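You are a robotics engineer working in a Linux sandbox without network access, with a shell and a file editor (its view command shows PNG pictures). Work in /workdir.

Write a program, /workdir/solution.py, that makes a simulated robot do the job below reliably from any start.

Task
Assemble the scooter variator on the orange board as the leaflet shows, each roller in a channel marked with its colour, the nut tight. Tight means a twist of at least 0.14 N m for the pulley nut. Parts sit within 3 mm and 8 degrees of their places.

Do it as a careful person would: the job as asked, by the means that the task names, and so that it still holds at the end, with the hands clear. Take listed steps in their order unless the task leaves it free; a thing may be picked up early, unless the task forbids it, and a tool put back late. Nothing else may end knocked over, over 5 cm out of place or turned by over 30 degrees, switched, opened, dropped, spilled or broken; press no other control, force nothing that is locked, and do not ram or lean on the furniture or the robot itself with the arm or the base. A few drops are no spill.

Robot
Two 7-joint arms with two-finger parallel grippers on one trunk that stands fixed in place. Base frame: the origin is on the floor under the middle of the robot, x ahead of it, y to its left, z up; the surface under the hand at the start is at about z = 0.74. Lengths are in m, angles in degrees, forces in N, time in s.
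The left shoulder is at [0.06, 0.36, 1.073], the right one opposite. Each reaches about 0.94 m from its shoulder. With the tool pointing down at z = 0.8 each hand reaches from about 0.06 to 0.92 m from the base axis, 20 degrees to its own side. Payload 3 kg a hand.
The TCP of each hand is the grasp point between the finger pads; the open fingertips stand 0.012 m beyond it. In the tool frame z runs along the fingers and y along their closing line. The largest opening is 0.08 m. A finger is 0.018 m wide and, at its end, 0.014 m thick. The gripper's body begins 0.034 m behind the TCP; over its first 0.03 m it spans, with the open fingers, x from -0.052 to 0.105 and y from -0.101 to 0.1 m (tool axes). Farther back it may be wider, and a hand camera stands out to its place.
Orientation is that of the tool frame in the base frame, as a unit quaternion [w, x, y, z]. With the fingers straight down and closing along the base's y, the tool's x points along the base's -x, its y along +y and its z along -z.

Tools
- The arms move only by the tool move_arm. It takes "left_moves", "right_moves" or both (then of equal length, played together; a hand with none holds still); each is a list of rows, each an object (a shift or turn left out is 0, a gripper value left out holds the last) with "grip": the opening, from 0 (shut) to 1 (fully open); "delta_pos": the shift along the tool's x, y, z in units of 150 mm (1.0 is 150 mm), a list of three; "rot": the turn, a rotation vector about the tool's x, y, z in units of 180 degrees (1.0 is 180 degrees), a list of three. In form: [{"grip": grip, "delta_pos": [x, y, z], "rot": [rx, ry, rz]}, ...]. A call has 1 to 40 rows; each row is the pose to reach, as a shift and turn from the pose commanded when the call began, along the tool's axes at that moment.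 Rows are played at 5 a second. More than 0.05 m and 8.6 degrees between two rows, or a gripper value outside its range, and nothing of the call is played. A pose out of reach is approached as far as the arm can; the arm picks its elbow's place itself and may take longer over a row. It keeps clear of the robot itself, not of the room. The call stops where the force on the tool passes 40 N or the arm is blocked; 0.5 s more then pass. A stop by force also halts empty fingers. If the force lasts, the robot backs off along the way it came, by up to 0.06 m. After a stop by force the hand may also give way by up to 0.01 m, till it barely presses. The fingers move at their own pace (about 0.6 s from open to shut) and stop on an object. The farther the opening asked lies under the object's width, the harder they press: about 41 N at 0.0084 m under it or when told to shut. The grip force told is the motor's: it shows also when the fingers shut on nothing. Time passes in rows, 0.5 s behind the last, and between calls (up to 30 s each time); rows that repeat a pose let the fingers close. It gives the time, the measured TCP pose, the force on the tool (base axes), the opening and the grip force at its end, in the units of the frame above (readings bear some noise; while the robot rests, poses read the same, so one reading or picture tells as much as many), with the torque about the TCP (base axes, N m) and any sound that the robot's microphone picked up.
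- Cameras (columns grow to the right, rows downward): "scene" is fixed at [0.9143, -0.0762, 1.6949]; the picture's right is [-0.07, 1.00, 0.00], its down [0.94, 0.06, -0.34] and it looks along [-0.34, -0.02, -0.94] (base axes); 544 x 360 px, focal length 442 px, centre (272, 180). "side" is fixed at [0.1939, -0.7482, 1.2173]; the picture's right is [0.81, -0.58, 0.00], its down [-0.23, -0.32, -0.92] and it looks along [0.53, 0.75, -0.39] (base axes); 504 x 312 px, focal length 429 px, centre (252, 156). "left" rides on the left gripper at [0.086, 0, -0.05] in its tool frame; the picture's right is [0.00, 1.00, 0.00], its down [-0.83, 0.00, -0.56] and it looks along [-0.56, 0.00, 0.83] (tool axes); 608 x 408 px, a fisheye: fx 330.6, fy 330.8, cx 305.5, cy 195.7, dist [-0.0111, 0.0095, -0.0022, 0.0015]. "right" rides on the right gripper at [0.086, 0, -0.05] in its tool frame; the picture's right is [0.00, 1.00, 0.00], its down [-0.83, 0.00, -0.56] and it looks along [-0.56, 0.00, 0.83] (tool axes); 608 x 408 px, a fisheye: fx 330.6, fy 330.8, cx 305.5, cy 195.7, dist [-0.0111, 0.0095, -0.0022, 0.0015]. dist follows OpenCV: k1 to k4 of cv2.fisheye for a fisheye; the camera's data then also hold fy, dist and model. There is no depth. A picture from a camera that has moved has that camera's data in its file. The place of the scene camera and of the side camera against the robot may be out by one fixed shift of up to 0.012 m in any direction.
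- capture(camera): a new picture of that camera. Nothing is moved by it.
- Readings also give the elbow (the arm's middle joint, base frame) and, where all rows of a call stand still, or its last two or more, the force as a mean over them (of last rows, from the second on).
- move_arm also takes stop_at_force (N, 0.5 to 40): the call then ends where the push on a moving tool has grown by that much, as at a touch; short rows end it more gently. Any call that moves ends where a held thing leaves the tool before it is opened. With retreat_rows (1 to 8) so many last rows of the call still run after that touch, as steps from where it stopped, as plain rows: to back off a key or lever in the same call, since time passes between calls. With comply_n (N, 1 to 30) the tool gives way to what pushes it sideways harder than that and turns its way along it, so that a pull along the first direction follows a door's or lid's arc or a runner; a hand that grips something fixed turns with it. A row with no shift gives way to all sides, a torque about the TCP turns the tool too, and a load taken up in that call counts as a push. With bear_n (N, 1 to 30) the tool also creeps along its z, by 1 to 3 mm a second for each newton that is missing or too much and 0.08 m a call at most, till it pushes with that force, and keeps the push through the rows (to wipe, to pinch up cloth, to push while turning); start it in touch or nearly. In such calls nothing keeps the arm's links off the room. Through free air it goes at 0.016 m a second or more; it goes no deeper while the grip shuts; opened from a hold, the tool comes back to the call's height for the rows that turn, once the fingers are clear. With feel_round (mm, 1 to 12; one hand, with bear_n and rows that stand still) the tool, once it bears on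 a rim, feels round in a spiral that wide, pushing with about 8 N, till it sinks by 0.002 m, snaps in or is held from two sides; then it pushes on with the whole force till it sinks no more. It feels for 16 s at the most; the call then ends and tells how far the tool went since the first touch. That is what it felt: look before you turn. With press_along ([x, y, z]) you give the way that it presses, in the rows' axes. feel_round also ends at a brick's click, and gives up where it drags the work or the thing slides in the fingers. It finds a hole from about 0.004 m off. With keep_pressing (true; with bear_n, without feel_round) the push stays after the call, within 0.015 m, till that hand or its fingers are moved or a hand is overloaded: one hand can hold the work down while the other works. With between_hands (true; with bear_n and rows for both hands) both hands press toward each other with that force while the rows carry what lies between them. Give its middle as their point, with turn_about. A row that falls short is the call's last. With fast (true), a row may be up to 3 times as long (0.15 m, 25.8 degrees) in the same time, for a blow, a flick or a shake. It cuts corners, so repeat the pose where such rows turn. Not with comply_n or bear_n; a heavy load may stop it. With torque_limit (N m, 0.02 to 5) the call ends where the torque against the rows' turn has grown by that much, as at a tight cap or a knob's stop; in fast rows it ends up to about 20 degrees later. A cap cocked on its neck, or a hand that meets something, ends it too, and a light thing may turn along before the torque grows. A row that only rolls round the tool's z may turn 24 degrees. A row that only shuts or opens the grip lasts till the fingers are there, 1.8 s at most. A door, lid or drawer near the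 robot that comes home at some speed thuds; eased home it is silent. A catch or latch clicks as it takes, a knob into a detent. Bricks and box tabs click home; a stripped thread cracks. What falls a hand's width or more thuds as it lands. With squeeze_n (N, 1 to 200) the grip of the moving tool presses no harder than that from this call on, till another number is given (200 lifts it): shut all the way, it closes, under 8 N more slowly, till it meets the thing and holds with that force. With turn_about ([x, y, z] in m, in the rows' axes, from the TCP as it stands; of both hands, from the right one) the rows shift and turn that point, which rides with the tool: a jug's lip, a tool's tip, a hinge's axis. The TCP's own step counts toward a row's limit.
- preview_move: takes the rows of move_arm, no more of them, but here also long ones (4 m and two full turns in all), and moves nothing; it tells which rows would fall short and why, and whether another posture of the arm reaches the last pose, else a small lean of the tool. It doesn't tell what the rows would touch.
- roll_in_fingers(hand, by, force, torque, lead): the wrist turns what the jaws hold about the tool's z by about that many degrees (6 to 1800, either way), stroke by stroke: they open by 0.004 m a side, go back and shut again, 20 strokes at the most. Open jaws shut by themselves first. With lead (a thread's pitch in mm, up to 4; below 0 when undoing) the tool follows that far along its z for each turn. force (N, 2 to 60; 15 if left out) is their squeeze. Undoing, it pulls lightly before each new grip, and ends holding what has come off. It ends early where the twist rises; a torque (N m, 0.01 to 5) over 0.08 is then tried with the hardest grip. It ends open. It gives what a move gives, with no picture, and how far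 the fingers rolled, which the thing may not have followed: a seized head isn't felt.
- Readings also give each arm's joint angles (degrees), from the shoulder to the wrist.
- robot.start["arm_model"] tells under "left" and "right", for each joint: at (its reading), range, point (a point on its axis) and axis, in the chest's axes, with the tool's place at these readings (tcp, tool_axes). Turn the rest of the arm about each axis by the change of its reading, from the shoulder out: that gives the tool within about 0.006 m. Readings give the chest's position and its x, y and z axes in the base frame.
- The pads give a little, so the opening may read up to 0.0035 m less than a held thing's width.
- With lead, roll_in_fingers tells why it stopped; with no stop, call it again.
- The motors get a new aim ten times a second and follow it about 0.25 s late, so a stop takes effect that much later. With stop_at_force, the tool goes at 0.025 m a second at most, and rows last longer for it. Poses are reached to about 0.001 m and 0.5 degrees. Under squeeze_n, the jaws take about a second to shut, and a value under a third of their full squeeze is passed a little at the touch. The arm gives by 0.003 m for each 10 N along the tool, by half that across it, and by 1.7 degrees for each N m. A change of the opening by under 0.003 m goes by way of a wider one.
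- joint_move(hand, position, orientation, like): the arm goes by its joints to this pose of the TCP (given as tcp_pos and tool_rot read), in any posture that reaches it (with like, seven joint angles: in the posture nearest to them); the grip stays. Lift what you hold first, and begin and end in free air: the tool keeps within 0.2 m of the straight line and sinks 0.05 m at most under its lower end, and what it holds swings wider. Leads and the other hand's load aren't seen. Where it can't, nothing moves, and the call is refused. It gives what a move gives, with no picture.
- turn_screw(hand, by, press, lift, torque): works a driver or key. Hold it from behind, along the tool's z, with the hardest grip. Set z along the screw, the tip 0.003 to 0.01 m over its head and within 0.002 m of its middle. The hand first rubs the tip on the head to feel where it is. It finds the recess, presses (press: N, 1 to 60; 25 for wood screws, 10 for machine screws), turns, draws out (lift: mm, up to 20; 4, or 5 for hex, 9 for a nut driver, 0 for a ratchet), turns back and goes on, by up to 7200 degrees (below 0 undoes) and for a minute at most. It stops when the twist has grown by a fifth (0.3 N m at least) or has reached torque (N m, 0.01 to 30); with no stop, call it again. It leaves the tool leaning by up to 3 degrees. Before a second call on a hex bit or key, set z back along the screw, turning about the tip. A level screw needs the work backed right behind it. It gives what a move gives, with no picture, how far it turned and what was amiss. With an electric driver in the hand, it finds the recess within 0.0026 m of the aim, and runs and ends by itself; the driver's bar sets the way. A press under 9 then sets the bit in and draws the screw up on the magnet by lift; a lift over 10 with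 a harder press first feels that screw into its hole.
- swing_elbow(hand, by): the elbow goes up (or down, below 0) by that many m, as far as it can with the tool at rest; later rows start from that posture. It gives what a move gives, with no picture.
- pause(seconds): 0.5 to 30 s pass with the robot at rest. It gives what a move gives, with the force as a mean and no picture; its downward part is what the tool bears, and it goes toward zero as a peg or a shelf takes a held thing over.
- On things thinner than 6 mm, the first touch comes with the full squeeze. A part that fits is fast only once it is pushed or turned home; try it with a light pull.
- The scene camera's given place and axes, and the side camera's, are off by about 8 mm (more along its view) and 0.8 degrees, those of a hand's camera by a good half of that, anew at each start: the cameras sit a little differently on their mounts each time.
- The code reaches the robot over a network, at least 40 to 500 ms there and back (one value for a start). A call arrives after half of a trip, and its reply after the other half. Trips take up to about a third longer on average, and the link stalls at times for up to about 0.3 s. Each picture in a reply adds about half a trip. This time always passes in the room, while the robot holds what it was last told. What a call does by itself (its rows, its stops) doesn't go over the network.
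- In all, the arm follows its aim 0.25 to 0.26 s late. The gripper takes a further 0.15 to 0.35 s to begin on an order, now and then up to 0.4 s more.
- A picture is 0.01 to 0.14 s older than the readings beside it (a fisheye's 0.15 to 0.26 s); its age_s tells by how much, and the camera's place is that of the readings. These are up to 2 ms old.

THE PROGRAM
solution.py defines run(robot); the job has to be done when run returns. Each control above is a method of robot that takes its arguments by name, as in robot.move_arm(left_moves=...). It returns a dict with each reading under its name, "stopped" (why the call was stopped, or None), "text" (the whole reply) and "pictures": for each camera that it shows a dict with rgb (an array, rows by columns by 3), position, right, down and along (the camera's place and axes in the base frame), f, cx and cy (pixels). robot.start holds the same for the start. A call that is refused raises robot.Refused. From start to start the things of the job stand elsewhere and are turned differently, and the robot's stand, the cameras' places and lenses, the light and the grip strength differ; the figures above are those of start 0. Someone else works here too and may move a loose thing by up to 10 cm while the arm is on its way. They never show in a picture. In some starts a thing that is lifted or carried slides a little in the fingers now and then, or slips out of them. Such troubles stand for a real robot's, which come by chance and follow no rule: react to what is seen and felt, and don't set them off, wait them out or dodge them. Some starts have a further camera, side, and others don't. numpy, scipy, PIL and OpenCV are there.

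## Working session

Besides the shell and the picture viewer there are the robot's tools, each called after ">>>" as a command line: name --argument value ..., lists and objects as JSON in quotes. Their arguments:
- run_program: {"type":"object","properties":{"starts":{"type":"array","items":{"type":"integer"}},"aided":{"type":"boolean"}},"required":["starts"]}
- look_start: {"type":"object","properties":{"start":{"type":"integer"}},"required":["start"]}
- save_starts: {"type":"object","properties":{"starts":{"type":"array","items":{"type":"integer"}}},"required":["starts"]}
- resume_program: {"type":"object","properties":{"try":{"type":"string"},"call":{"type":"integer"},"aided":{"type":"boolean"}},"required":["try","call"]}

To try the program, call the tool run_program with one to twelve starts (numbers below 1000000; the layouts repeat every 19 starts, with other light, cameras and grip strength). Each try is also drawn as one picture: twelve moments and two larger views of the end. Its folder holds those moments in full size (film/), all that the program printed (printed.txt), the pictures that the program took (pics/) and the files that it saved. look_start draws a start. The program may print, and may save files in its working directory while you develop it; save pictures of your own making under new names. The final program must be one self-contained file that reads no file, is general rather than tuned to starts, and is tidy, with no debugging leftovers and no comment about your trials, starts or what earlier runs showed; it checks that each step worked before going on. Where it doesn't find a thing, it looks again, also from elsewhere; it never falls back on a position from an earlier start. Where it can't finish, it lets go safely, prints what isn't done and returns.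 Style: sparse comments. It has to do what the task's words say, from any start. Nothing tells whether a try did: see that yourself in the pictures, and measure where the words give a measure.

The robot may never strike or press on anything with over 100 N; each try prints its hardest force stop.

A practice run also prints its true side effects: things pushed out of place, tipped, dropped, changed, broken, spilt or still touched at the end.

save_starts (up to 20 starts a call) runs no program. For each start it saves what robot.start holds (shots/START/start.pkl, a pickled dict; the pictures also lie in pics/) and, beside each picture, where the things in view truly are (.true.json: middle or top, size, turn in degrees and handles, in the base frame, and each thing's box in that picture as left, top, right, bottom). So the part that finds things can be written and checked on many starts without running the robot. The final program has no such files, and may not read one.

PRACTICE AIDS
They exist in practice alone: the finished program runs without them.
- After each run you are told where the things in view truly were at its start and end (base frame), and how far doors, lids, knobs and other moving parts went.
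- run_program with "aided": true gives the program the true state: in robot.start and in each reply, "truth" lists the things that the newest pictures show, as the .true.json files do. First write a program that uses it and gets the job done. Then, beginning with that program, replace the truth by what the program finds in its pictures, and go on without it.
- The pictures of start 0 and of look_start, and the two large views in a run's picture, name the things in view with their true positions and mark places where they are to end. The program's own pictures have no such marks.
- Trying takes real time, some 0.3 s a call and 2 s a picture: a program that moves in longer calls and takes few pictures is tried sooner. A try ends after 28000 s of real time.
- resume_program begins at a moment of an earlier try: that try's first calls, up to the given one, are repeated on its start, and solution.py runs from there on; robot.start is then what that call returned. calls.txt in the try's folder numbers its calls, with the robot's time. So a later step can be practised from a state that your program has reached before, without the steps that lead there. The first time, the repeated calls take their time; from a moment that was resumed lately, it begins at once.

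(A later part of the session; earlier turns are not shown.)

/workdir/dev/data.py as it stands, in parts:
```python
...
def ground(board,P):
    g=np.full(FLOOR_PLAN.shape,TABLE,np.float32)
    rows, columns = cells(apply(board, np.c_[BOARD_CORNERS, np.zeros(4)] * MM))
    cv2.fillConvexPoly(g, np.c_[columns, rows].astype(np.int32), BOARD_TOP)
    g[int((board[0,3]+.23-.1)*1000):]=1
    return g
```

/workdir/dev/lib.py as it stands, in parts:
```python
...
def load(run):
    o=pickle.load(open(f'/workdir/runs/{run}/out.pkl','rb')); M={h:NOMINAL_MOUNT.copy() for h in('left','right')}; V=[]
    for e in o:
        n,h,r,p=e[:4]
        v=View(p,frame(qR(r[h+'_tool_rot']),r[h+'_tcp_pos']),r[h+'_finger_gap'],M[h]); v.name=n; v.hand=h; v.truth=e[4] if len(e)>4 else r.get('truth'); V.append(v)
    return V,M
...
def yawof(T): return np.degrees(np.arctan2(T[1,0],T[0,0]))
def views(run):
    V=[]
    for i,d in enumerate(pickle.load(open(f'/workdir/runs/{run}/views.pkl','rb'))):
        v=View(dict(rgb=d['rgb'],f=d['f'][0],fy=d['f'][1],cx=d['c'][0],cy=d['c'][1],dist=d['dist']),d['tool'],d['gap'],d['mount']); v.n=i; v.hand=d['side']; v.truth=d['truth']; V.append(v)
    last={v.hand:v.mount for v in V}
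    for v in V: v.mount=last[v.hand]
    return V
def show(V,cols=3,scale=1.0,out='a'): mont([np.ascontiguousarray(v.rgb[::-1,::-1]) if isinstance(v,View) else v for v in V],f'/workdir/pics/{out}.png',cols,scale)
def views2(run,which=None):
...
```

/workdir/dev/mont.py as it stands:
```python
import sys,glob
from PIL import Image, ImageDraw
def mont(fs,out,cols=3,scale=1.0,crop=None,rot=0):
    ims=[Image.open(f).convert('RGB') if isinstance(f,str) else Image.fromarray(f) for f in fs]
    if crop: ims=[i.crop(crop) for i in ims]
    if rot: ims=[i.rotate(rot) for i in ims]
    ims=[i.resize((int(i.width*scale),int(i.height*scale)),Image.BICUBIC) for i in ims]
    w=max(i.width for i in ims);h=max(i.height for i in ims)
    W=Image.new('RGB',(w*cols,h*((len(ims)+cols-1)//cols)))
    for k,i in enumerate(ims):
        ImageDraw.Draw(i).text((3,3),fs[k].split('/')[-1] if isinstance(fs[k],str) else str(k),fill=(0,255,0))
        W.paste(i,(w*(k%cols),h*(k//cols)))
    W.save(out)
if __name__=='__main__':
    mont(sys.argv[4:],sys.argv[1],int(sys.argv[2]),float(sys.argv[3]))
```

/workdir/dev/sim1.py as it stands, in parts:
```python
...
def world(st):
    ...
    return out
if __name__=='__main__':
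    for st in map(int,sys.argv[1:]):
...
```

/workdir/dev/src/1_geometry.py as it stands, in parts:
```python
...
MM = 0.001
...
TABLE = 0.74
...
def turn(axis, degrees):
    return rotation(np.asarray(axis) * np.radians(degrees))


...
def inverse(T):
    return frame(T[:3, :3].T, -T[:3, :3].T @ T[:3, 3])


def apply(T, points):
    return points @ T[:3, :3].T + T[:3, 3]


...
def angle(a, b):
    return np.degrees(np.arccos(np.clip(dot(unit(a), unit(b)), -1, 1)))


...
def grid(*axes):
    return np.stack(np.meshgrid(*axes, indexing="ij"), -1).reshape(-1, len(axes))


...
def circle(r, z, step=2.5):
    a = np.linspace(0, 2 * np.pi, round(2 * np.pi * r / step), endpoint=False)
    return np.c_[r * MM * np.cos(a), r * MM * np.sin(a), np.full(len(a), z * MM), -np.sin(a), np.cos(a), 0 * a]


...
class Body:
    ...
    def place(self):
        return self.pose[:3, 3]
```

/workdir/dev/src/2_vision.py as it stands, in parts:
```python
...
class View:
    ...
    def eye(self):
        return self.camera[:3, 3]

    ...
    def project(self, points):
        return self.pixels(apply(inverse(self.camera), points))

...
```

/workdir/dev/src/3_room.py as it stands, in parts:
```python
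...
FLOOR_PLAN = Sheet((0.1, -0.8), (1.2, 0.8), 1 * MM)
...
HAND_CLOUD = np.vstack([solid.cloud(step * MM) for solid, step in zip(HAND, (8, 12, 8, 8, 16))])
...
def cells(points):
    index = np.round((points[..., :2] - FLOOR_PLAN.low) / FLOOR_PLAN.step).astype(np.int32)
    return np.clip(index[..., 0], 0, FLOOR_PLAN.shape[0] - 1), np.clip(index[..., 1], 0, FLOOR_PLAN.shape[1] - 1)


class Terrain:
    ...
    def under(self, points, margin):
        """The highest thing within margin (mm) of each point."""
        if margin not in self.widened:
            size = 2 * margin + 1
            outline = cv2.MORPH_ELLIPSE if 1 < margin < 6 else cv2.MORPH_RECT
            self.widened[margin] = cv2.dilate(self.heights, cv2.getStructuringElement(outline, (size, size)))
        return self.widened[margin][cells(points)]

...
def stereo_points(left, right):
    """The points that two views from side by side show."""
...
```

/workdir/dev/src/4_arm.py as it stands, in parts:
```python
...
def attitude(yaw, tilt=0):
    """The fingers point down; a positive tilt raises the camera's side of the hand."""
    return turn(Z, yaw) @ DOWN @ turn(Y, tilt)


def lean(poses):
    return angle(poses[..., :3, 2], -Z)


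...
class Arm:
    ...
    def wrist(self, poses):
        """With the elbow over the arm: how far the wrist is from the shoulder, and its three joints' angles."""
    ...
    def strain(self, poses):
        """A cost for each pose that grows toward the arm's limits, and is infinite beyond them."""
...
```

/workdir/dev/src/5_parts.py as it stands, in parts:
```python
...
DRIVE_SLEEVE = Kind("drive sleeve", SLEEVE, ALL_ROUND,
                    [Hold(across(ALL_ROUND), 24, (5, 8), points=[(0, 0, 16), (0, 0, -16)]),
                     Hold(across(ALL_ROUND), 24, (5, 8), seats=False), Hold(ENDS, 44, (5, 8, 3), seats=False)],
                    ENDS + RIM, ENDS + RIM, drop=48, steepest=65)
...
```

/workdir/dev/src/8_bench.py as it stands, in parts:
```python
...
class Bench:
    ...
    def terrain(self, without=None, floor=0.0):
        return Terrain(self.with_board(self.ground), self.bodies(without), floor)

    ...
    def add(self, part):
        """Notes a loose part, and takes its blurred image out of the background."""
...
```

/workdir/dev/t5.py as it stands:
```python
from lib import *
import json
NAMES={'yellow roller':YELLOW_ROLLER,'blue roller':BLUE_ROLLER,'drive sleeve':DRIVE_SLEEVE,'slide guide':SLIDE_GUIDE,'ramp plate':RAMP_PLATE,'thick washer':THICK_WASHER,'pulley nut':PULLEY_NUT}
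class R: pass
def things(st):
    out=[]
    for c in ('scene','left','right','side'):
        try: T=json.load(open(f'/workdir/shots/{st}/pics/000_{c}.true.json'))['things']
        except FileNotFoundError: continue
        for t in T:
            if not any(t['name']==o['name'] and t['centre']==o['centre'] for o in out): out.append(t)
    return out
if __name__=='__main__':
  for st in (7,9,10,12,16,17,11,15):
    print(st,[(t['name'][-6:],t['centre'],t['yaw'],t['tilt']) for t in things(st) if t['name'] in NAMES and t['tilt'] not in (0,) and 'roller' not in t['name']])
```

```bash
cd /workdir; for s in 0 13 14 18; do echo == $s; grep -E "^(SURVEY|SEARCHED|CHOOSE|TROUBLE|INSPECT|LOOK|FIND|STAGE|END)|calibrate|board" runs/019_start$s/log.txt | cut -c1-150 | head -42; done
```

```text
== 0
SURVEY #0 t=0 cpu=1
  calibrate err=0.38 doubt=1.00 mount [-4.2 -1.5  0.3] r[-0.1  0.5  0. ] pulley [ 750.9 -102.   751.2] r[ -0.    0.1 168.5]
  calibrate err=0.48 doubt=0.81 mount [-4.4 -1.6  0.1] r[-0.1  0.6  0. ] pulley [ 751.1 -102.   751.3] r[ -0.1   0.  168.4]
  calibrate err=0.51 doubt=0.69 mount [-4.2 -1.4 -0.1] r[-0.2  0.5  0.1] pulley [ 751.  -102.   751.7] r[ -0.1   0.1 168.4]
  calibrate err=0.38 doubt=0.82 mount [-1.4  1.5 -2.7] r[ 0.2 -0.1  0.1] pulley [ 751.  -102.2  752.2] r[ -0.1   0.1 168.4]
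  calibrate err=0.47 doubt=0.77 mount [-1.4  1.7 -2.8] r[ 0.2 -0.1  0.1] pulley [ 751.1 -102.2  752.3] r[ -0.    0.1 168.3]
  board q=0.73 [ 730.2 -105.4  751.4] r[ 0.   0.  -0.1]
  recognise [750. -86.] v  -> None q=0.00 <orange job board [-20. -19.  -2.] tilt 0>
SEARCHED #215 t=436 cpu=111 missing {'ramp plate': 1}
CHOOSE #215 t=436 cpu=112 yellow roller right at [660.6  82.2 764.4] cost 1.4 width 18.0 open 32.0 lean 2 twist 98
CHOOSE #249 t=483 cpu=113 yellow roller right at [660.2 140.1 763.3] cost 1.6 width 18.0 open 32.0 lean 10 twist 94
CHOOSE #271 t=517 cpu=114 yellow roller right at [660.8  23.9 763.7] cost 2.2 width 18.0 open 32.0 lean 20 twist 102
CHOOSE #295 t=551 cpu=117 blue roller right at [730.4  81.8 764.6] cost 2.0 width 18.0 open 32.0 lean 20 twist 102
CHOOSE #327 t=596 cpu=120 blue roller right at [730.2 139.5 763. ] cost 3.6 width 18.0 open 32.0 lean 20 twist 98
CHOOSE #349 t=631 cpu=122 blue roller left at [730.4  24.5 764. ] cost 0.2 width 23.0 open 37.0 lean 7 twist -17
STAGE #361 t=660 cpu=124 blue roller
CHOOSE #366 t=669 cpu=125 blue roller right at [531.7  20.3 750.5] cost 1.5 width 18.0 open 32.0 lean 0 twist -75
CHOOSE #399 t=719 cpu=127 drive sleeve right at [ 672.2 -387.9  774.2] cost 1.9 width 24.0 open 38.0 lean 0 twist 78
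CHOOSE #425 t=763 cpu=130 slide guide right at [602.3  33.8 760.3] cost 0.2 width 14.4 open 28.4 lean 0 twist -33
CHOOSE #446 t=798 cpu=131 slide guide right at [612.9 -44.  759.9] cost 0.4 width 14.4 open 28.4 lean 2 twist -96
TROUBLE #476 t=836 cpu=132 there is no room to grip the slide guide [ 857. -161.  760.]
LOOK_AROUND #477 t=838 cpu=132 [ 857. -161.  760.]
FIND_PULLEY_AGAIN #486 t=851 cpu=132
  recognise [721. -27.] v  -> None q=0.00 <orange job board [  9. -78.  -2.] tilt 0>
  recognise [ 753. -113.] v  -> None q=0.00 <orange job board [-23.   8.  -2.] tilt 0>
  recognise [ 753. -113.] v  -> None q=0.00 <orange job board [-23.   8.  -2.] tilt 0>
  recognise [721. -27.] v121,122  -> None q=0.00 <orange job board [  9. -78.  -2.] tilt 0>
SEARCHED #527 t=928 cpu=148 missing {'ramp plate': 1}
TROUBLE #527 t=928 cpu=149 there is no room to grip the slide guide [ 857. -161.  760.]
LOOK_AROUND #528 t=931 cpu=149 [ 857. -161.  760.]
FIND_PULLEY_AGAIN #537 t=943 cpu=149
SEARCHED #575 t=1036 cpu=171 missing {'ramp plate': 1}
TROUBLE #575 t=1036 cpu=171 there is no room to grip the slide guide [ 857. -161.  760.]
LOOK_AROUND #576 t=1039 cpu=171 [ 857. -161.  760.]
FIND_PULLEY_AGAIN #587 t=1062 cpu=172
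SEARCHED #624 t=1147 cpu=192 missing {'ramp plate': 1}
TROUBLE #624 t=1147 cpu=193 there is no room to grip the slide guide [ 857. -161.  760.]
LOOK_AROUND #624 t=1147 cpu=193 [ 857. -161.  760.]
FIND_PULLEY_AGAIN #633 t=1162 cpu=193
  recognise [721. -27.] v  -> None q=0.00 <orange job board [  9. -78.  -2.] tilt 0>
  recognise [ 753. -113.] v  -> None q=0.00 <orange job board [-23.   8.  -2.] tilt 0>
  recognise [ 753. -113.] v  -> None q=0.00 <orange job board [-23.   8.  -2.] tilt 0>
== 13
SURVEY #0 t=0 cpu=1
  calibrate err=0.39 doubt=0.92 mount [4.1 3.7 1.5] r[ 0.1 -0.3  0.1] pulley [757.   21.7 752.7] r[-0.1  0.1 79.5]
  calibrate err=0.53 doubt=0.82 mount [4.1 3.3 1.7] r[ 0.  -0.3  0.1] pulley [757.   21.7 752.4] r[-0.1  0.1 79.5]
  calibrate err=0.54 doubt=0.74 mount [3.9 3.1 2. ] r[-0.  -0.2  0.1] pulley [757.   21.7 752.2] r[-0.   0.1 79.5]
  calibrate err=0.32 doubt=1.07 mount [-0.9 -2.8  0.7] r[ 0.3  1.1 -0. ] pulley [756.8  22.  751.7] r[ 0.1  0.2 79.7]
  calibrate err=0.42 doubt=0.80 mount [-0.7 -2.9  0.4] r[ 0.3  1.  -0. ] pulley [756.8  22.  752.1] r[ 0.   0.2 79.7]
  calibrate err=0.46 doubt=0.76 mount [-0.6 -3.1  0.3] r[0.2 1.  0. ] pulley [756.8  22.  752.1] r[ 0.   0.2 79.7]
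  board q=0.66 [679.9  -4.9 751.4] r[0. 0. 0.]
  recognise [754. -98.] v21,17  -> None q=0.00 <orange job board [-74.  93.  -2.] tilt 0>
SEARCHED #247 t=610 cpu=116 missing {'ramp plate': 1}
CHOOSE #247 t=610 cpu=118 yellow roller left at [610.3 181.7 763.7] cost 1.6 width 18.0 open 32.0 lean 2 twist 63
CHOOSE #273 t=661 cpu=119 yellow roller left at [610.8 124.1 764.3] cost 1.7 width 18.0 open 32.0 lean 2 twist 69
TROUBLE #299 t=706 cpu=120 the yellow roller isn't seen in its seat [767.4  -7.8 813.7]
LOOK_AROUND #300 t=708 cpu=120 [767.4  -7.8 813.7]
INSPECT #300 t=708 cpu=120
FIND_PULLEY_AGAIN #300 t=708 cpu=120
CHOOSE #312 t=730 cpu=121 yellow roller left at [610.3 240.4 763.6] cost 2.6 width 18.0 open 32.0 lean 5 twist 54
CHOOSE #338 t=778 cpu=123 blue roller left at [680.4 181.3 764.6] cost 1.4 width 18.0 open 32.0 lean 2 twist 60
CHOOSE #363 t=824 cpu=124 blue roller left at [681.2 239.9 763.2] cost 2.1 width 18.0 open 32.0 lean 10 twist 55
CHOOSE #388 t=868 cpu=125 blue roller left at [680.3 123.7 764.4] cost 3.6 width 18.0 open 32.0 lean 20 twist -114
TROUBLE #427 t=942 cpu=128 the blue roller isn't seen in its seat [787.9  16.3 814. ]
LOOK_AROUND #428 t=945 cpu=128 [787.9  16.3 814. ]
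INSPECT #428 t=945 cpu=128
FIND_PULLEY_AGAIN #428 t=945 cpu=128
CHOOSE #440 t=969 cpu=131 drive sleeve right at [ 591.2 -353.7  763.4] cost 2.8 width 24.0 open 38.0 lean 10 twist 45
CHOOSE #484 t=1073 cpu=140 slide guide left at [646.  268.8 759.8] cost 0.4 width 14.4 open 28.4 lean 0 twist 110
CHOOSE #515 t=1136 cpu=142 slide guide left at [725.8 168.7 760.4] cost 1.7 width 14.4 open 28.4 lean 10 twist 129
CHOOSE #540 t=1186 cpu=144 slide guide left at [ 621.1 -115.8  760.3] cost 0.0 width 13.2 open 27.2 lean 0 twist -66
STAGE #552 t=1211 cpu=145 slide guide
CHOOSE #557 t=1221 cpu=146 slide guide right at [ 475.6 -121.1  748.1] cost 7.6 width 14.4 open 28.4 lean 20 twist 11
STAGE #575 t=1265 cpu=147 slide guide
CHOOSE #580 t=1277 cpu=148 slide guide left at [ 475.9 -120.4  749.6] cost 2.4 width 14.4 open 28.4 lean 10 twist 79
SURVEY #605 t=1329 cpu=149
FIND_PULLEY_AGAIN #649 t=1408 cpu=150
  board q=0.62 [679.4  -5.6 751.7] r[ 0.   0.  -0.1]
  recognise [624.  16.] v149,142  -> None q=0.00 <orange job board [ 56. -21.  -2.] tilt 0>
  recognise [609.6 123.5] v142,149  -> None q=0.00 <orange job board [  70.4 -128.5   -1.7] tilt 0>
  recognise [598. 126.] v142,149  -> None q=0.00 <orange job board [  82. -131.   -2.] tilt 0>
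  recognise [620. 124.] v142,149  -> None q=0.00 <orange job board [  60. -129.   -2.] tilt 0>
  recognise [598. 184.] v142,136  -> nut q=0.45 <orange job board [  83.8 -186.1  -11.8] tilt 0>
  recognise [598. 184.] v153,155  -> None q=0.00 <orange job board [  82. -189.   -2.] tilt 0>
  recognise [624.  16.] v164,155  -> None q=0.00 <orange job board [ 56. -21.  -2.] tilt 0>
== 14
SURVEY #0 t=0 cpu=1
  calibrate err=0.41 doubt=0.82 mount [-0.5 -3.5 -1.7] r[-0.1  0.2 -0.1] pulley [652.3  49.2 752.2] r[  0.1  -0.3 -71.9]
  calibrate err=0.52 doubt=0.76 mount [-0.2 -3.3 -1.7] r[ 0.   0.1 -0. ] pulley [652.3  49.3 752.1] r[  0.2  -0.3 -72.1]
  calibrate err=0.73 doubt=0.86 mount [ -3.7   5.1 -10. ] r[-0.1  0.4 -0.8] pulley [651.9  49.4 751.6] r[ -0.    0.  -71.6]
  calibrate err=0.76 doubt=0.78 mount [ -3.9   5.4 -10.2] r[-0.   0.4 -1. ] pulley [652.   49.3 751.9] r[ -0.1  -0.  -71.4]
  board q=0.55 [730.4  45.6 751.5] r[0.  0.  0.2]
SEARCHED #224 t=521 cpu=125 missing {'drive sleeve': 1}
CHOOSE #224 t=521 cpu=126 yellow roller left at [661.4 232.2 762.8] cost 1.3 width 18.0 open 32.0 lean 0 twist 57
CHOOSE #252 t=564 cpu=127 yellow roller left at [660.3 290.2 763.8] cost 1.4 width 18.0 open 32.0 lean 1 twist 52
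CHOOSE #273 t=595 cpu=129 yellow roller left at [661.1 174.  763.4] cost 0.1 width 23.0 open 37.0 lean 2 twist -30
TROUBLE #286 t=616 cpu=129 the fingers missed the yellow roller [660.2 174.2 763.9]
LOOK_AROUND #287 t=617 cpu=129 [660.2 174.2 763.9]
FIND_PULLEY_AGAIN #287 t=617 cpu=131
CHOOSE #290 t=622 cpu=131 yellow roller left at [660.2 174.2 763.9] cost 2.0 width 23.0 open 32.0 lean 12 twist 152
TROUBLE #296 t=634 cpu=133 the yellow roller isn't where it was [660.2 174.2 763.9]
LOOK_AROUND #297 t=637 cpu=133 [660.2 174.2 763.9]
FIND_PULLEY_AGAIN #306 t=652 cpu=133
SEARCHED #339 t=713 cpu=150 missing {'drive sleeve': 1}
CHOOSE #339 t=713 cpu=150 yellow roller left at [659.3 210.8 763.9] cost 1.1 width 23.0 open 37.0 lean 10 twist 152
STAGE #351 t=736 cpu=151 yellow roller
CHOOSE #356 t=746 cpu=151 yellow roller left at [532.9 280.8 752.4] cost 3.0 width 18.0 open 32.0 lean 0 twist -0
CHOOSE #381 t=783 cpu=153 blue roller left at [729.1 231.9 763.6] cost 1.3 width 18.0 open 32.0 lean 0 twist 58
TROUBLE #406 t=823 cpu=155 the blue roller isn't seen in its seat [675.3  28.  813.5]
LOOK_AROUND #407 t=824 cpu=155 [675.3  28.  813.5]
INSPECT #407 t=824 cpu=155
FIND_PULLEY_AGAIN #407 t=824 cpu=155
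CHOOSE #420 t=848 cpu=156 blue roller left at [730.7 290.3 763.5] cost 1.7 width 18.0 open 32.0 lean 10 twist 52
CHOOSE #443 t=888 cpu=157 blue roller left at [731.1 174.5 762.3] cost 2.8 width 18.0 open 27.0 lean 10 twist 63
SURVEY #465 t=931 cpu=158
FIND_PULLEY_AGAIN #511 t=1004 cpu=160
  board q=0.49 [726.6  46.1 751.9] r[-0.  -0.   0.6]
SEARCHED #616 t=1305 cpu=262 missing {'drive sleeve': 1}
SURVEY #616 t=1305 cpu=262
FIND_PULLEY_AGAIN #665 t=1393 cpu=263
  board q=0.45 [726.5  45.9 751.9] r[-0.  -0.   0.7]
SEARCHED #778 t=1668 cpu=348 missing {}
TROUBLE #778 t=1668 cpu=349 there is no room to grip the drive sleeve [883.4 325.4 764. ]
LOOK_AROUND #779 t=1673 cpu=349 [883.4 325.4 764. ]
TROUBLE #779 t=1673 cpu=351 there is no room to grip the drive sleeve [883.4 325.4 764. ]
LOOK_AROUND #780 t=1675 cpu=351 [883.4 325.4 764. ]
TROUBLE #780 t=1675 cpu=353 there is no room to grip the drive sleeve [883.4 325.4 764. ]
LOOK_AROUND #780 t=1675 cpu=353 [883.4 325.4 764. ]
== 18
SURVEY #0 t=0 cpu=1
  calibrate err=0.43 doubt=0.91 mount [  2.5  -1.9 -11.2] r[ 0.3  0.4 -0.1] pulley [704.1  11.3 751.7] r[  -0.1    0.  -170.5]
  calibrate err=0.84 doubt=0.81 mount [  2.7  -1.8 -11.3] r[0.3 0.4 0. ] pulley [704.   11.2 752. ] r[  -0.1   -0.  -170.5]
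  calibrate err=0.90 doubt=0.73 mount [  2.5  -1.7 -11.4] r[ 0.4  0.4 -0. ] pulley [704.1  11.3 752. ] r[  -0.     0.  -170.4]
  calibrate err=0.52 doubt=0.81 mount [-0.1  0.2  1.4] r[-0.5  0.6  0. ] pulley [704.2  11.1 751.9] r[   0.    -0.  -170.5]
  calibrate err=0.58 doubt=0.76 mount [-0.5  0.2  1.2] r[-0.5  0.7 -0.2] pulley [704.1  11.2 752. ] r[   0.1   -0.  -170.2]
  board q=0.78 [630.1  -4.8 751.2] r[0.  0.  0.1]
  recognise [526.   6.] v19,16  -> None q=0.00 <orange job board [104. -11.  -2.] tilt 0>
SEARCHED #170 t=404 cpu=100 missing {}
CHOOSE #170 t=404 cpu=101 yellow roller right at [560.5 123.7 763.8] cost 1.3 width 18.0 open 32.0 lean 0 twist 90
CHOOSE #191 t=444 cpu=102 yellow roller right at [560.4 181.8 763.8] cost 1.5 width 18.0 open 32.0 lean 2 twist 88
CHOOSE #217 t=485 cpu=103 yellow roller left at [560.3 239.7 763.8] cost 1.4 width 18.0 open 32.0 lean 1 twist 57
CHOOSE #251 t=538 cpu=106 blue roller left at [630.4 181.7 763.9] cost 1.3 width 18.0 open 32.0 lean 1 twist 62
CHOOSE #283 t=586 cpu=108 blue roller left at [631.  240.2 762.9] cost 1.5 width 18.0 open 32.0 lean 1 twist 57
CHOOSE #314 t=631 cpu=109 blue roller right at [630.4 123.8 763.9] cost 3.9 width 18.0 open 32.0 lean 30 twist 95
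CHOOSE #344 t=685 cpu=112 drive sleeve right at [478.2 -98.5 762.1] cost 1.9 width 23.9 open 37.9 lean 1 twist -2
CHOOSE #376 t=738 cpu=116 slide guide right at [ 584.1 -173.8  759.7] cost 0.6 width 14.4 open 28.4 lean 1 twist -37
CHOOSE #411 t=796 cpu=119 slide guide left at [600.8 315.2 747.9] cost 2.1 width 14.4 open 23.4 lean 1 twist 51
TROUBLE #441 t=854 cpu=121 there is no room to grip the slide guide [786.1 254.  747.2]
LOOK_AROUND #442 t=857 cpu=121 [786.1 254.  747.2]
SEARCHED #464 t=907 cpu=127 missing {}
TROUBLE #464 t=907 cpu=129 there is no room to grip the slide guide [786.1 254.  747.2]
LOOK_AROUND #465 t=911 cpu=129 [786.1 254.  747.2]
SEARCHED #508 t=1009 cpu=153 missing {'washer': 1}
TROUBLE #508 t=1009 cpu=155 there is no room to grip the slide guide [786.1 254.  747.2]
LOOK_AROUND #508 t=1009 cpu=155 [786.1 254.  747.2]
SEARCHED #547 t=1105 cpu=182 missing {'nut': 1}
TROUBLE #547 t=1105 cpu=184 there is no room to grip the slide guide [786.1 254.  747.2]
LOOK_AROUND #547 t=1105 cpu=184 [786.1 254.  747.2]
SEARCHED #587 t=1202 cpu=206 missing {'washer': 1}
TROUBLE #587 t=1202 cpu=207 there is no room to grip the slide guide [786.1 254.  747.2]
LOOK_AROUND #588 t=1206 cpu=207 [786.1 254.  747.2]
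SEARCHED #628 t=1294 cpu=223 missing {'nut': 1}
TROUBLE #628 t=1294 cpu=224 there is no room to grip the slide guide [786.1 254.  747.2]
LOOK_AROUND #629 t=1298 cpu=224 [786.1 254.  747.2]
SEARCHED #665 t=1383 cpu=244 missing {'nut': 1}
TROUBLE #665 t=1383 cpu=245 there is no room to grip the slide guide [786.1 254.  747.2]
LOOK_AROUND #666 t=1387 cpu=245 [786.1 254.  747.2]
SEARCHED #707 t=1482 cpu=264 missing {'washer': 1, 'nut': 1}
TROUBLE #707 t=1482 cpu=264 there is no room to grip the slide guide [786.1 254.  747.2]
LOOK_AROUND #708 t=1487 cpu=264 [786.1 254.  747.2]
SEARCHED #745 t=1570 cpu=282 missing {'nut': 1}
```

```bash
cd /workdir/dev; cat > v1.py <<'E'
from lib import *
CASES=[(0,(857,-161,759)),(5,(885,166,747)),(7,(792,67,759)),(7,(833,-56,747)),(10,(787,163,756)),(12,(656,297,747)),(14,(857,102,774)),(17,(803,152,747)),(18,(786,254,747))]
if __name__=='__main__':
  ims=[]
  for st,p in CASES:
    p=np.array(p)/1000
    D=pickle.load(open(f'/workdir/runs/019_start{st}/views.pkl','rb'))
    last={d['side']:d['mount'] for d in D}
    def sc(d):
        c=d['tool']@last[d['side']]; l=apply(inverse(c),p); return np.linalg.norm(l)+(angle(l,Z)>30)*9+(l[1]>0.02)*9+(c[0,3]>p[0]-0.03)*.1
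    i=min(range(len(D)),key=lambda i:sc(D[i])); v=views2(f'019_start{st}',[i])[i]
    im=v.rgb.copy(); u=v.project(p).astype(int); cv2.circle(im,tuple(u.tolist()),25,(0,255,0),1); im=np.ascontiguousarray(im[::-1,::-1]); cv2.putText(im,f'{st} v{i}',(5,20),0,.7,(255,0,0),2); ims.append(im)
  show(ims,3,0.8)
E
python3 v1.py
```

```text
(no output)
```

View /workdir/pics/a.png

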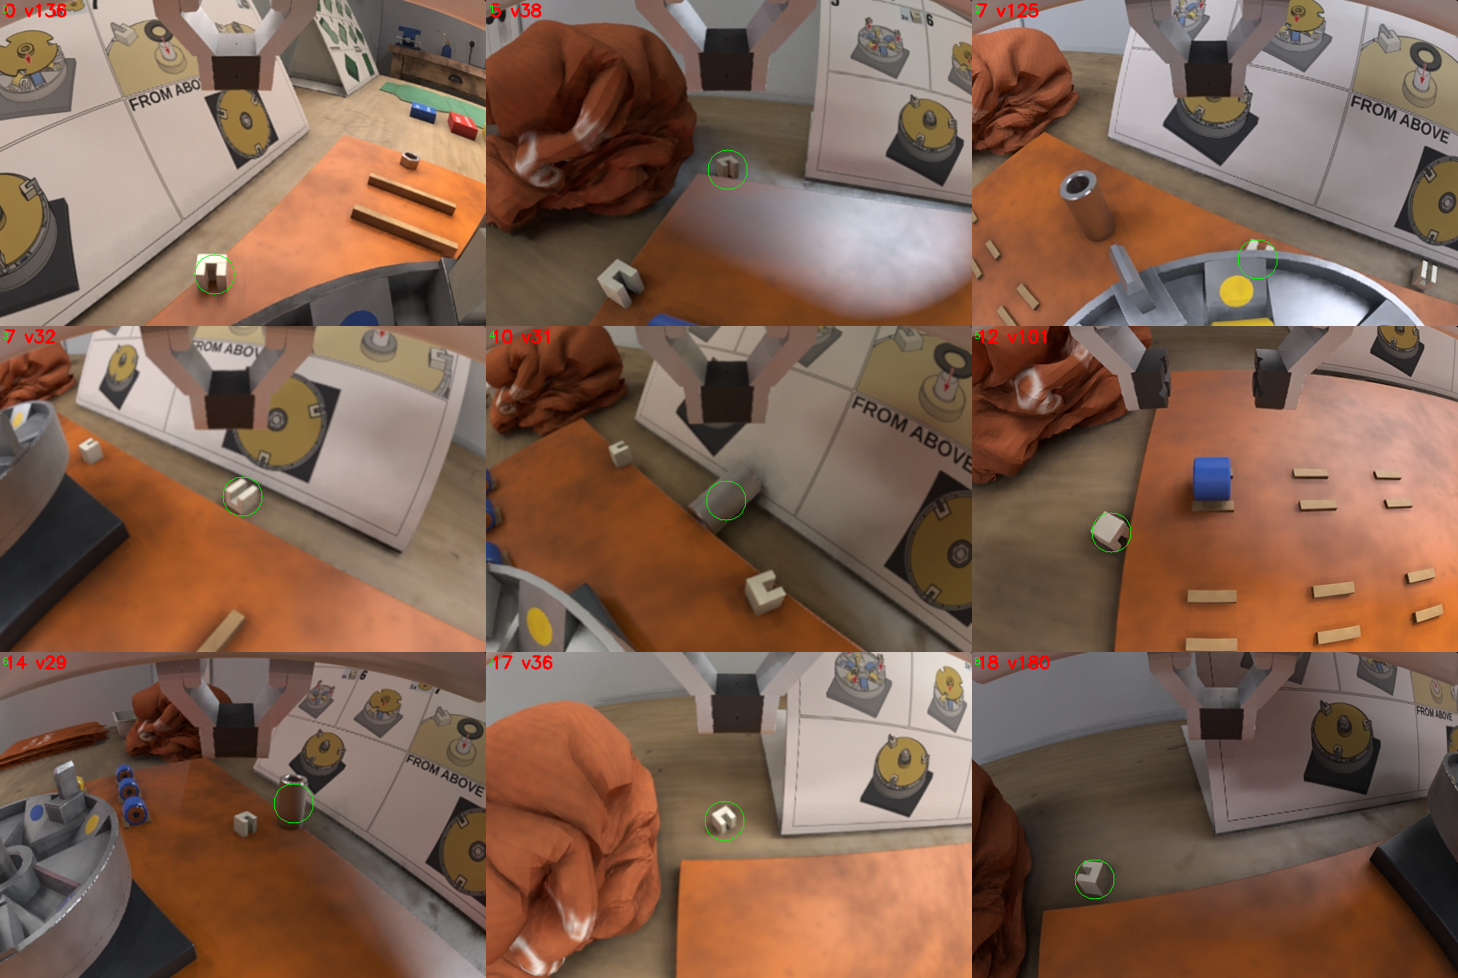

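```bash
cd /workdir/dev; cat > v2.py <<'E'
from lib import *
from v1 import CASES
import matplotlib
E
python3 -c "import matplotlib" 2>&1; cat > v2.py <<'E'
from lib import *
from v1 import CASES
ims=[]
for st in (0,5,7,10,17,18):
    D=pickle.load(open(f'/workdir/runs/019_start{st}/views.pkl','rb'))
    V=views2(f'019_start{st}',range(14))
    pairs=[V[2:4][::-1],V[4:6][::-1],V[9:11],V[11:13]]
    P=np.vstack([stereo_points(*p) for p in pairs]); B=D[-1]['board'][:3,3]
    L=P[(P[:,0]>B[0]+.15)&(P[:,0]<B[0]+.36)&(np.abs(P[:,1]-B[1])<.13)&(P[:,2]>.77)&(P[:,2]<1.)]
    w=np.ones(len(L))
    for s in (.03,.01,.005,.003,.003):
        A=np.c_[np.ones(len(L)),L[:,1]-B[1],L[:,2]-TABLE]; x=np.linalg.lstsq(A*w[:,None],(L[:,0]-B[0])*w,rcond=None)[0]; e=A@x-(L[:,0]-B[0]); w=1/(1+(e/s)**2)
    g=np.load(f'/workdir/runs/019_start{st}/ground.npz')['g']
    xs=B[0]+x[0]+np.array([-.01,0,.01,.02,.03,.05,.08,.12])
    prof=[[round((g[cells(np.array([X_,B[1]+dy]))]-TABLE-max(0,(X_-B[0]-x[0]-x[1]*dy)/x[2]))*1000) for X_ in xs] for dy in (-.1,0,.1)]
    print(st,len(P),len(L),'foot',round(x[0]*1000,1),'slopes',x[1:],'err pct',np.percentile(e,[5,25,50,75,95])*1000,prof)
    fine=np.zeros((300,400),np.float32); i=((P[:,0]-.45)/.002).astype(int); j=((P[:,1]+.3)/.002).astype(int); ok=(i>=0)&(i<300)&(j>=0)&(j<400); np.maximum.at(fine,(i[ok],j[ok]),(P[ok,2]-.73).astype(np.float32))
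    for h in (fine,(g[350:950:2,500:1300:2]-.73)):
        im=cv2.applyColorMap(np.clip(h/.2*255,0,255).astype(np.uint8),cv2.COLORMAP_TURBO)[...,::-1].copy()
        for s_,p in CASES:
            if s_==st: cv2.circle(im,(int((p[1]+300)/2),int((p[0]-450)/2)),4,(255,255,255),1)
        ims.append(np.ascontiguousarray(im[::-1,::-1]))
show(ims,4,1)
E
python3 v2.py
```

```text
Traceback (most recent call last):
  File "<string>", line 1, in <module>
    import matplotlib
ModuleNotFoundError: No module named 'matplotlib'
0 536836 47084 foot 162.5 slopes [-0.03  0.59] err pct [-6.8  -3.3   0.04  2.32  5.77] [[0, 0, 24, 16, 9, 11, 10, 17], [0, 0, 16, 9, 3, 17, 17, 14], [0, -6, 23, 18, 12, 15, 22, -4]]
5 488361 54433 foot 152.9 slopes [0.01 0.58] err pct [-4.34 -2.13  0.05  2.93  6.66] [[0, -2, -19, 9, 10, 17, 8, -2], [0, 35, 29, 19, 16, 22, 8, 0], [0, 35, 26, 12, 9, 18, 7, -3]]
7 518058 53288 foot 167.0 slopes [0.   0.59] err pct [-4.31 -1.83  0.04  2.23  6.  ] [[0, -1, -18, 3, 16, 10, 16, 14], [0, 0, 19, 7, 19, 11, 3, 6], [0, 0, -16, 14, 19, 15, 12, 12]]
10 468535 60986 foot 171.2 slopes [0.01 0.59] err pct [-4.64 -2.12  0.06  1.99  4.73] [[0, -2, -19, 11, 11, 5, 4, -207], [33, 35, 23, 25, 16, 5, 3, 12], [0, 0, -15, 14, 9, 8, 5, 9]]
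17 480776 66846 foot 156.0 slopes [-0.02  0.58] err pct [-3.78 -1.55  0.02  1.63  4.26] [[0, 0, -14, 11, 6, 16, 3, 4], [0, 0, 21, 15, 10, 15, 5, 7], [0, 30, 23, 14, 8, 14, 4, -209]]
18 455664 58566 foot 168.2 slopes [0.03 0.59] err pct [-5.25 -2.31 -0.    2.08  4.78] [[0, -5, -22, 5, 16, 9, 12, 10], [0, 0, -17, 18, 22, 10, 13, -204], [0, 0, -12, 10, 17, 8, 15, 17]]
```

View /workdir/pics/a.png

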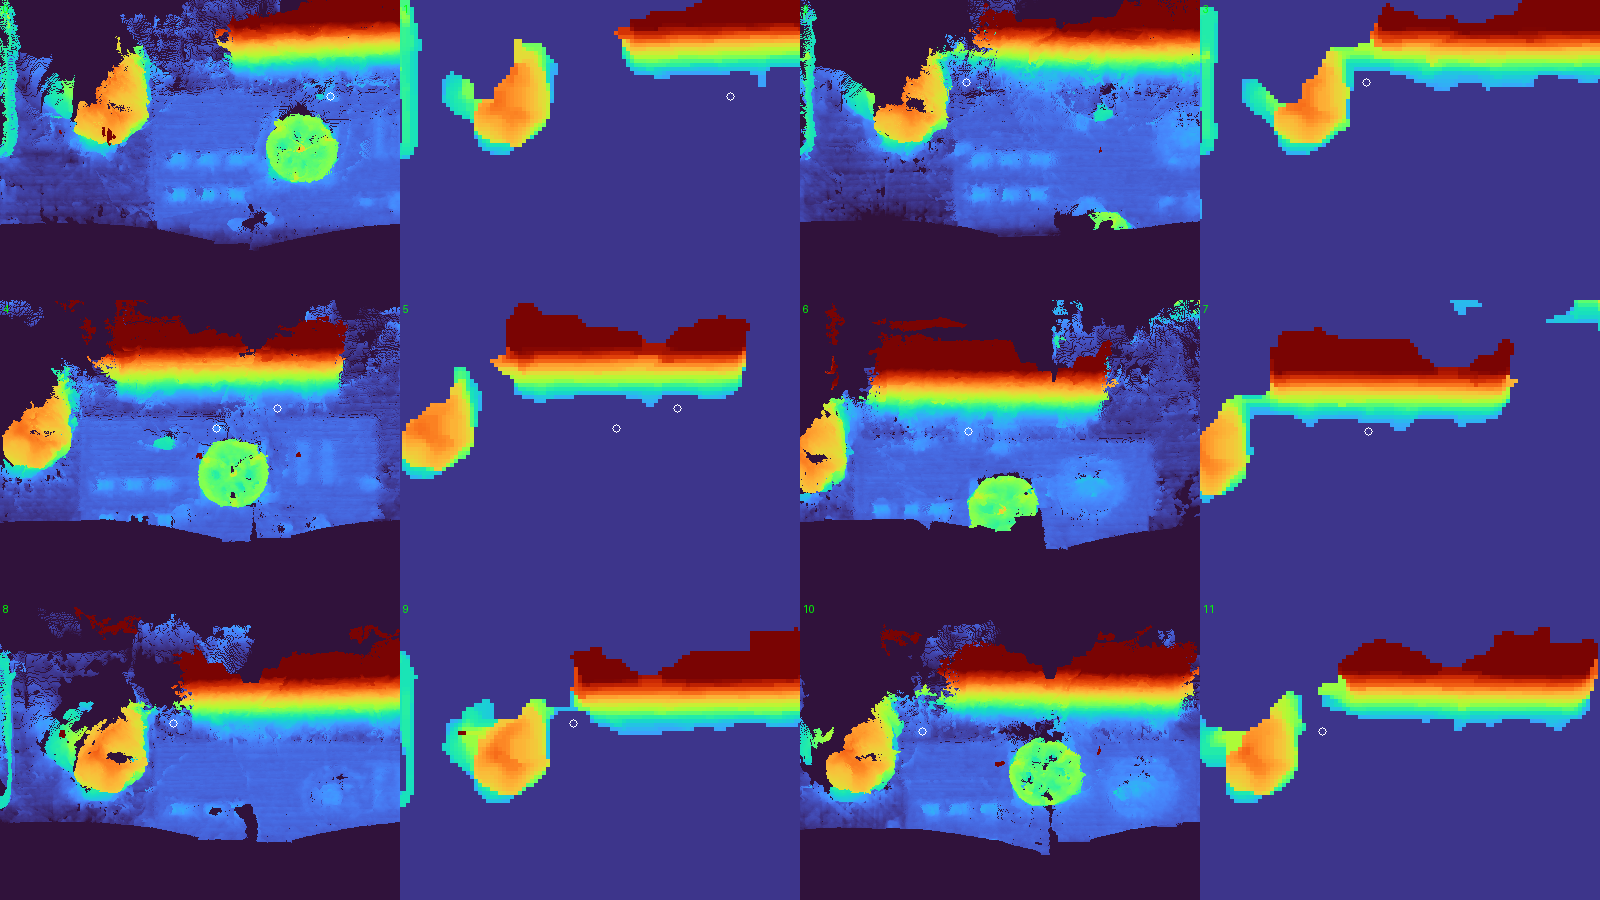

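```bash
cd /workdir/dev; cat > v3.py <<'E'
from sim1 import *
from v1 import CASES
import os
def points(st):
    f=f'/workdir/dev/pts{st}.pkl'
    if not os.path.exists(f):
        V=views2(f'019_start{st}',range(14)); pairs=[V[2:4][::-1],V[4:6][::-1],V[9:11],V[11:13]]
        pickle.dump([stereo_points(*p).astype(np.float32) for p in pairs],open(f,'wb'))
    return pickle.load(open(f,'rb'))
def fine(st,b):
    Ps=points(st); P=np.vstack(Ps); B=b.board[:3,3]
    L=P[(P[:,0]>B[0]+.15)&(P[:,0]<B[0]+.36)&(np.abs(P[:,1]-B[1])<.13)&(P[:,2]>.77)&(P[:,2]<1.)]; w=np.ones(len(L))
    for s in (.03,.01,.005,.003,.003):
        A=np.c_[np.ones(len(L)),L[:,1],L[:,2]-TABLE]; x=np.linalg.lstsq(A*w[:,None],L[:,0]*w,rcond=None)[0]; e=A@x-L[:,0]; w=1/(1+(e/s)**2)
    e=np.c_[np.ones(len(P)),P[:,1],P[:,2]-TABLE]@x-P[:,0]; on=P[(np.abs(e)<.006)&(P[:,2]>.80)&(P[:,2]<.95)&(np.abs(P[:,1]-B[1])<.33)]
    h,ed=np.histogram(on[:,1],np.arange(-.6,.6,.002)); c=np.convolve(np.minimum(h,np.median(h[h>5])),np.ones(210),'same'); yc=ed[c.argmax()]
    g=grid(FLOOR_PLAN.xs,FLOOR_PLAN.ys).reshape(*FLOOR_PLAN.shape,2)
    leaf=np.where(np.abs(g[...,1]-yc)<.212,TABLE+np.clip((g[...,0]-x[0]-x[1]*g[...,1])/x[2],0,.27),TABLE)
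    Q=P[(P[:,2]>TABLE+.032)&(P[:,2]<.9)&(P[:,1]>B[1]+.26)&(P[:,0]<B[0]+.25)&((e>.012)|(P[:,1]>yc+.24))]
    i,j=(k//4 for k in cells(Q)); sh=(275,400); top=np.zeros(sh,np.float32); n=np.zeros(sh); np.maximum.at(top,(i,j),Q[:,2]); np.add.at(n,(i,j),1)
    top=cv2.medianBlur((top*(n>2)).astype(np.float32),5); top=np.kron(top,np.ones((4,4),np.float32))
    return np.maximum(leaf,top[:leaf.shape[0],:leaf.shape[1]]).astype(np.float32),(x,yc)
def poses():
    out=[]
    for ln in range(0,71,5):
        for az in np.arange(0,360,5/max(np.sin(np.radians(ln)),1e-3)):
            S=turn(turn(Z,az)@X,ln)
            out+=[S@attitude(y) for y in range(0,360,5)]
    return np.array(out)
if __name__=='__main__':
  RS=poses(); print(len(RS))
  for st,p in CASES+[(10,(753,102,759)),(14,(815,110,759))]:
    b=world(st); b.ground,info=fine(st,b); b.loose=[q for q in b.loose if 'roller' not in q.kind.name and (q.kind is not DRIVE_SLEEVE or p[2] in(756,774))]
    part=min(b.loose,key=lambda q:np.linalg.norm(q.place*1000-p)); T=b.terrain(without=part)
    print(st,p,part.kind.name,'foot',round((info[0][0]+info[0][1]*p[1]/1000)*1000),'edge',round(info[1]*1000+210))
    top=apply(part.pose,part.shape.sparse_cloud)[:,2].max()
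    for maxroll in (3,13,23,90):
        R=RS[np.abs(RS[:,2,1])<np.sin(np.radians(maxroll))]; tools=np.tile(np.eye(4),(len(R),1,1)); tools[:,:3,:3]=R
        tip=np.array([*part.place[:2],top-.009]); tools[:,:3,3]=tip-R[:,:,2]*.009
        res=[]
        for a in b.arms:
            ok=np.nonzero(np.isfinite(a.strain(tools)))[0]
            if not len(ok): continue
            pts=np.einsum('nij,kj->nki',R[ok],HAND_CLOUD[::3].astype(np.float32))+tools[ok][:,None,:3,3]
            m=np.full(len(ok),-1); 
            for mg in (0,2,4,6,9,13,18):
                free=(pts[...,2]-T.under(pts,mg)).min(1)>mg*MM*.5; m[free]=mg
            k=np.lexsort((lean(tools[ok]),-m))[0]; t=tools[ok[k]]
            res.append(f'{a.side[0]}: margin {m[k]} n {(m==m[k]).sum()}/{(m>=0).sum()} lean {lean(t):.0f} z {t[:3,2]} cam {yawof(t):.0f} str {a.wrist(t)[0]:.3f}')
        print('   roll',maxroll,*res,flush=True)
E
time python3 v3.py
```

```text
42048
0 (857, -161, 759) slide guide foot 895 edge 30
   roll 3 r: margin -1 n 309/0 lean 10 z [ 0.17  0.05 -0.98] cam -175 str 0.707
   roll 13 r: margin 0 n 1/1 lean 20 z [ 0.27  0.21 -0.94] cam -2 str 0.685
   roll 23 r: margin 2 n 5/24 lean 20 z [ 0.21  0.27 -0.94] cam -40 str 0.693
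   roll 90 r: margin 4 n 1/27 lean 25 z [ 0.12  0.4  -0.91] cam -177 str 0.706
5 (885, 166, 747) slide guide foot 886 edge 98
   roll 3 l: margin -1 n 147/0 lean 25 z [ 0.41  0.1  -0.91] cam 15 str 0.705
   roll 13 l: margin -1 n 620/0 lean 25 z [ 0.39 -0.16 -0.91] cam -3 str 0.698
   roll 23 l: margin -1 n 1157/0 lean 25 z [ 0.35 -0.23 -0.91] cam -88 str 0.702
   roll 90 l: margin -1 n 2419/0 lean 25 z [ 0.35 -0.23 -0.91] cam -116 str 0.702
7 (792, 67, 759) slide guide foot 847 edge 248
   roll 3 l: margin -1 n 586/0 lean 0 z [ 0.  0. -1.] cam 180 str 0.708 r: margin -1 n 174/0 lean 20 z [ 0.32  0.13 -0.94] cam -165 str 0.706
   roll 13 l: margin 0 n 8/8 lean 15 z [-0.03 -0.26 -0.97] cam -136 str 0.697 r: margin -1 n 717/0 lean 20 z [ 0.32  0.13 -0.94] cam 179 str 0.706
   roll 23 l: margin 2 n 1/15 lean 25 z [ 0.07 -0.42 -0.91] cam -128 str 0.675 r: margin -1 n 1353/0 lean 20 z [ 0.32  0.13 -0.94] cam 179 str 0.706
   roll 90 l: margin 2 n 1/15 lean 25 z [ 0.07 -0.42 -0.91] cam -128 str 0.675 r: margin -1 n 2637/0 lean 20 z [ 0.32  0.13 -0.94] cam 179 str 0.706
7 (833, -56, 747) slide guide foot 846 edge 248
   roll 3 l: margin -1 n 29/0 lean 40 z [ 0.52 -0.38 -0.77] cam 139 str 0.707 r: margin 9 n 1/12 lean 20 z [ 0.34  0.05 -0.94] cam 180 str 0.693
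   roll 13 l: margin -1 n 118/0 lean 40 z [ 0.52 -0.38 -0.77] cam 120 str 0.707 r: margin 9 n 4/44 lean 15 z [ 0.24  0.09 -0.97] cam 179 str 0.704
   roll 23 l: margin -1 n 203/0 lean 40 z [ 0.52 -0.38 -0.77] cam -172 str 0.707 r: margin 9 n 5/53 lean 15 z [ 0.24  0.09 -0.97] cam 179 str 0.704
   roll 90 l: margin -1 n 508/0 lean 40 z [ 0.52 -0.38 -0.77] cam -172 str 0.707 r: margin 9 n 5/53 lean 15 z [ 0.24  0.09 -0.97] cam 179 str 0.704
10 (787, 163, 756) drive sleeve foot 802 edge 328
   roll 3 l: margin 13 n 5/70 lean 10 z [ 0.17 -0.03 -0.98] cam 170 str 0.640
   roll 13 l: margin 13 n 12/268 lean 10 z [ 0.17 -0.03 -0.98] cam 170 str 0.640
   roll 23 l: margin 13 n 12/433 lean 10 z [ 0.17 -0.03 -0.98] cam 170 str 0.640
   roll 90 l: margin 13 n 12/475 lean 10 z [ 0.17 -0.03 -0.98] cam 170 str 0.640
12 (656, 297, 747) slide guide foot 837 edge 142
   roll 3 l: margin 18 n 57/283 lean 0 z [ 0.  0. -1.] cam -175 str 0.523
   roll 13 l: margin 18 n 219/1042 lean 0 z [ 0.  0. -1.] cam -175 str 0.523
   roll 23 l: margin 18 n 252/1438 lean 0 z [ 0.  0. -1.] cam -175 str 0.523
   roll 90 l: margin 18 n 252/1492 lean 0 z [ 0.  0. -1.] cam -175 str 0.523
14 (857, 102, 774) drive sleeve foot 904 edge 258
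   roll 3 l: margin 18 n 147/225 lean 15 z [ 0.2  -0.16 -0.97] cam 135 str 0.707
   roll 13 l: margin 18 n 637/943 lean 15 z [ 0.2  -0.16 -0.97] cam -179 str 0.707
   roll 23 l: margin 18 n 1294/1847 lean 15 z [ 0.2  -0.16 -0.97] cam -179 str 0.707
   roll 90 l: margin 18 n 1801/2926 lean 15 z [ 0.2  -0.16 -0.97] cam -179 str 0.707
17 (803, 152, 747) slide guide foot 782 edge 110
   roll 3 l: margin -1 n 725/0 lean 0 z [ 0.  0. -1.] cam 180 str 0.693
   roll 13 l: margin -1 n 2803/0 lean 0 z [ 0.  0. -1.] cam 180 str 0.693
   roll 23 l: margin -1 n 4521/0 lean 0 z [ 0.  0. -1.] cam 180 str 0.693
   roll 90 l: margin -1 n 6751/0 lean 0 z [ 0.  0. -1.] cam 180 str 0.693
18 (786, 254, 747) slide guide foot 806 edge 168
   roll 3 l: margin 4 n 2/3 lean 10 z [ 0.    0.17 -0.98] cam -105 str 0.662
   roll 13 l: margin 4 n 3/18 lean 10 z [ 0.    0.17 -0.98] cam -105 str 0.662
   roll 23 l: margin 4 n 3/20 lean 10 z [ 0.    0.17 -0.98] cam -105 str 0.662
   roll 90 l: margin 4 n 3/20 lean 10 z [ 0.    0.17 -0.98] cam -105 str 0.662
10 (753, 102, 759) slide guide foot 802 edge 328
   roll 3 l: margin 9 n 1/22 lean 15 z [-0.23 -0.11 -0.97] cam -160 str 0.699 r: margin -1 n 247/0 lean 15 z [ 0.24  0.09 -0.97] cam -170 str 0.706
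   roll 13 l: margin 9 n 4/104 lean 15 z [-0.23 -0.11 -0.97] cam -160 str 0.699 r: margin -1 n 1028/0 lean 15 z [ 0.24  0.09 -0.97] cam 179 str 0.706
   roll 23 l: margin 9 n 4/170 lean 15 z [-0.23 -0.11 -0.97] cam -160 str 0.699 r: margin -1 n 1968/0 lean 15 z [ 0.24  0.09 -0.97] cam 179 str 0.706
   roll 90 l: margin 9 n 4/172 lean 15 z [-0.23 -0.11 -0.97] cam -160 str 0.699 r: margin -1 n 3540/0 lean 15 z [ 0.24  0.09 -0.97] cam 179 str 0.706
14 (815, 110, 759) slide guide foot 904 edge 258
   roll 3 l: margin 18 n 79/263 lean 5 z [ 0.07 -0.06 -1.  ] cam -20 str 0.699
   roll 13 l: margin 18 n 379/1098 lean 5 z [ 0.07 -0.06 -1.  ] cam -125 str 0.699
   roll 23 l: margin 18 n 520/1712 lean 5 z [ 0.07 -0.06 -1.  ] cam -125 str 0.699
   roll 90 l: margin 18 n 520/1821 lean 5 z [ 0.07 -0.06 -1.  ] cam -125 str 0.699
real	2m5.363s
user	1m49.965s
sys	0m13.580s
```

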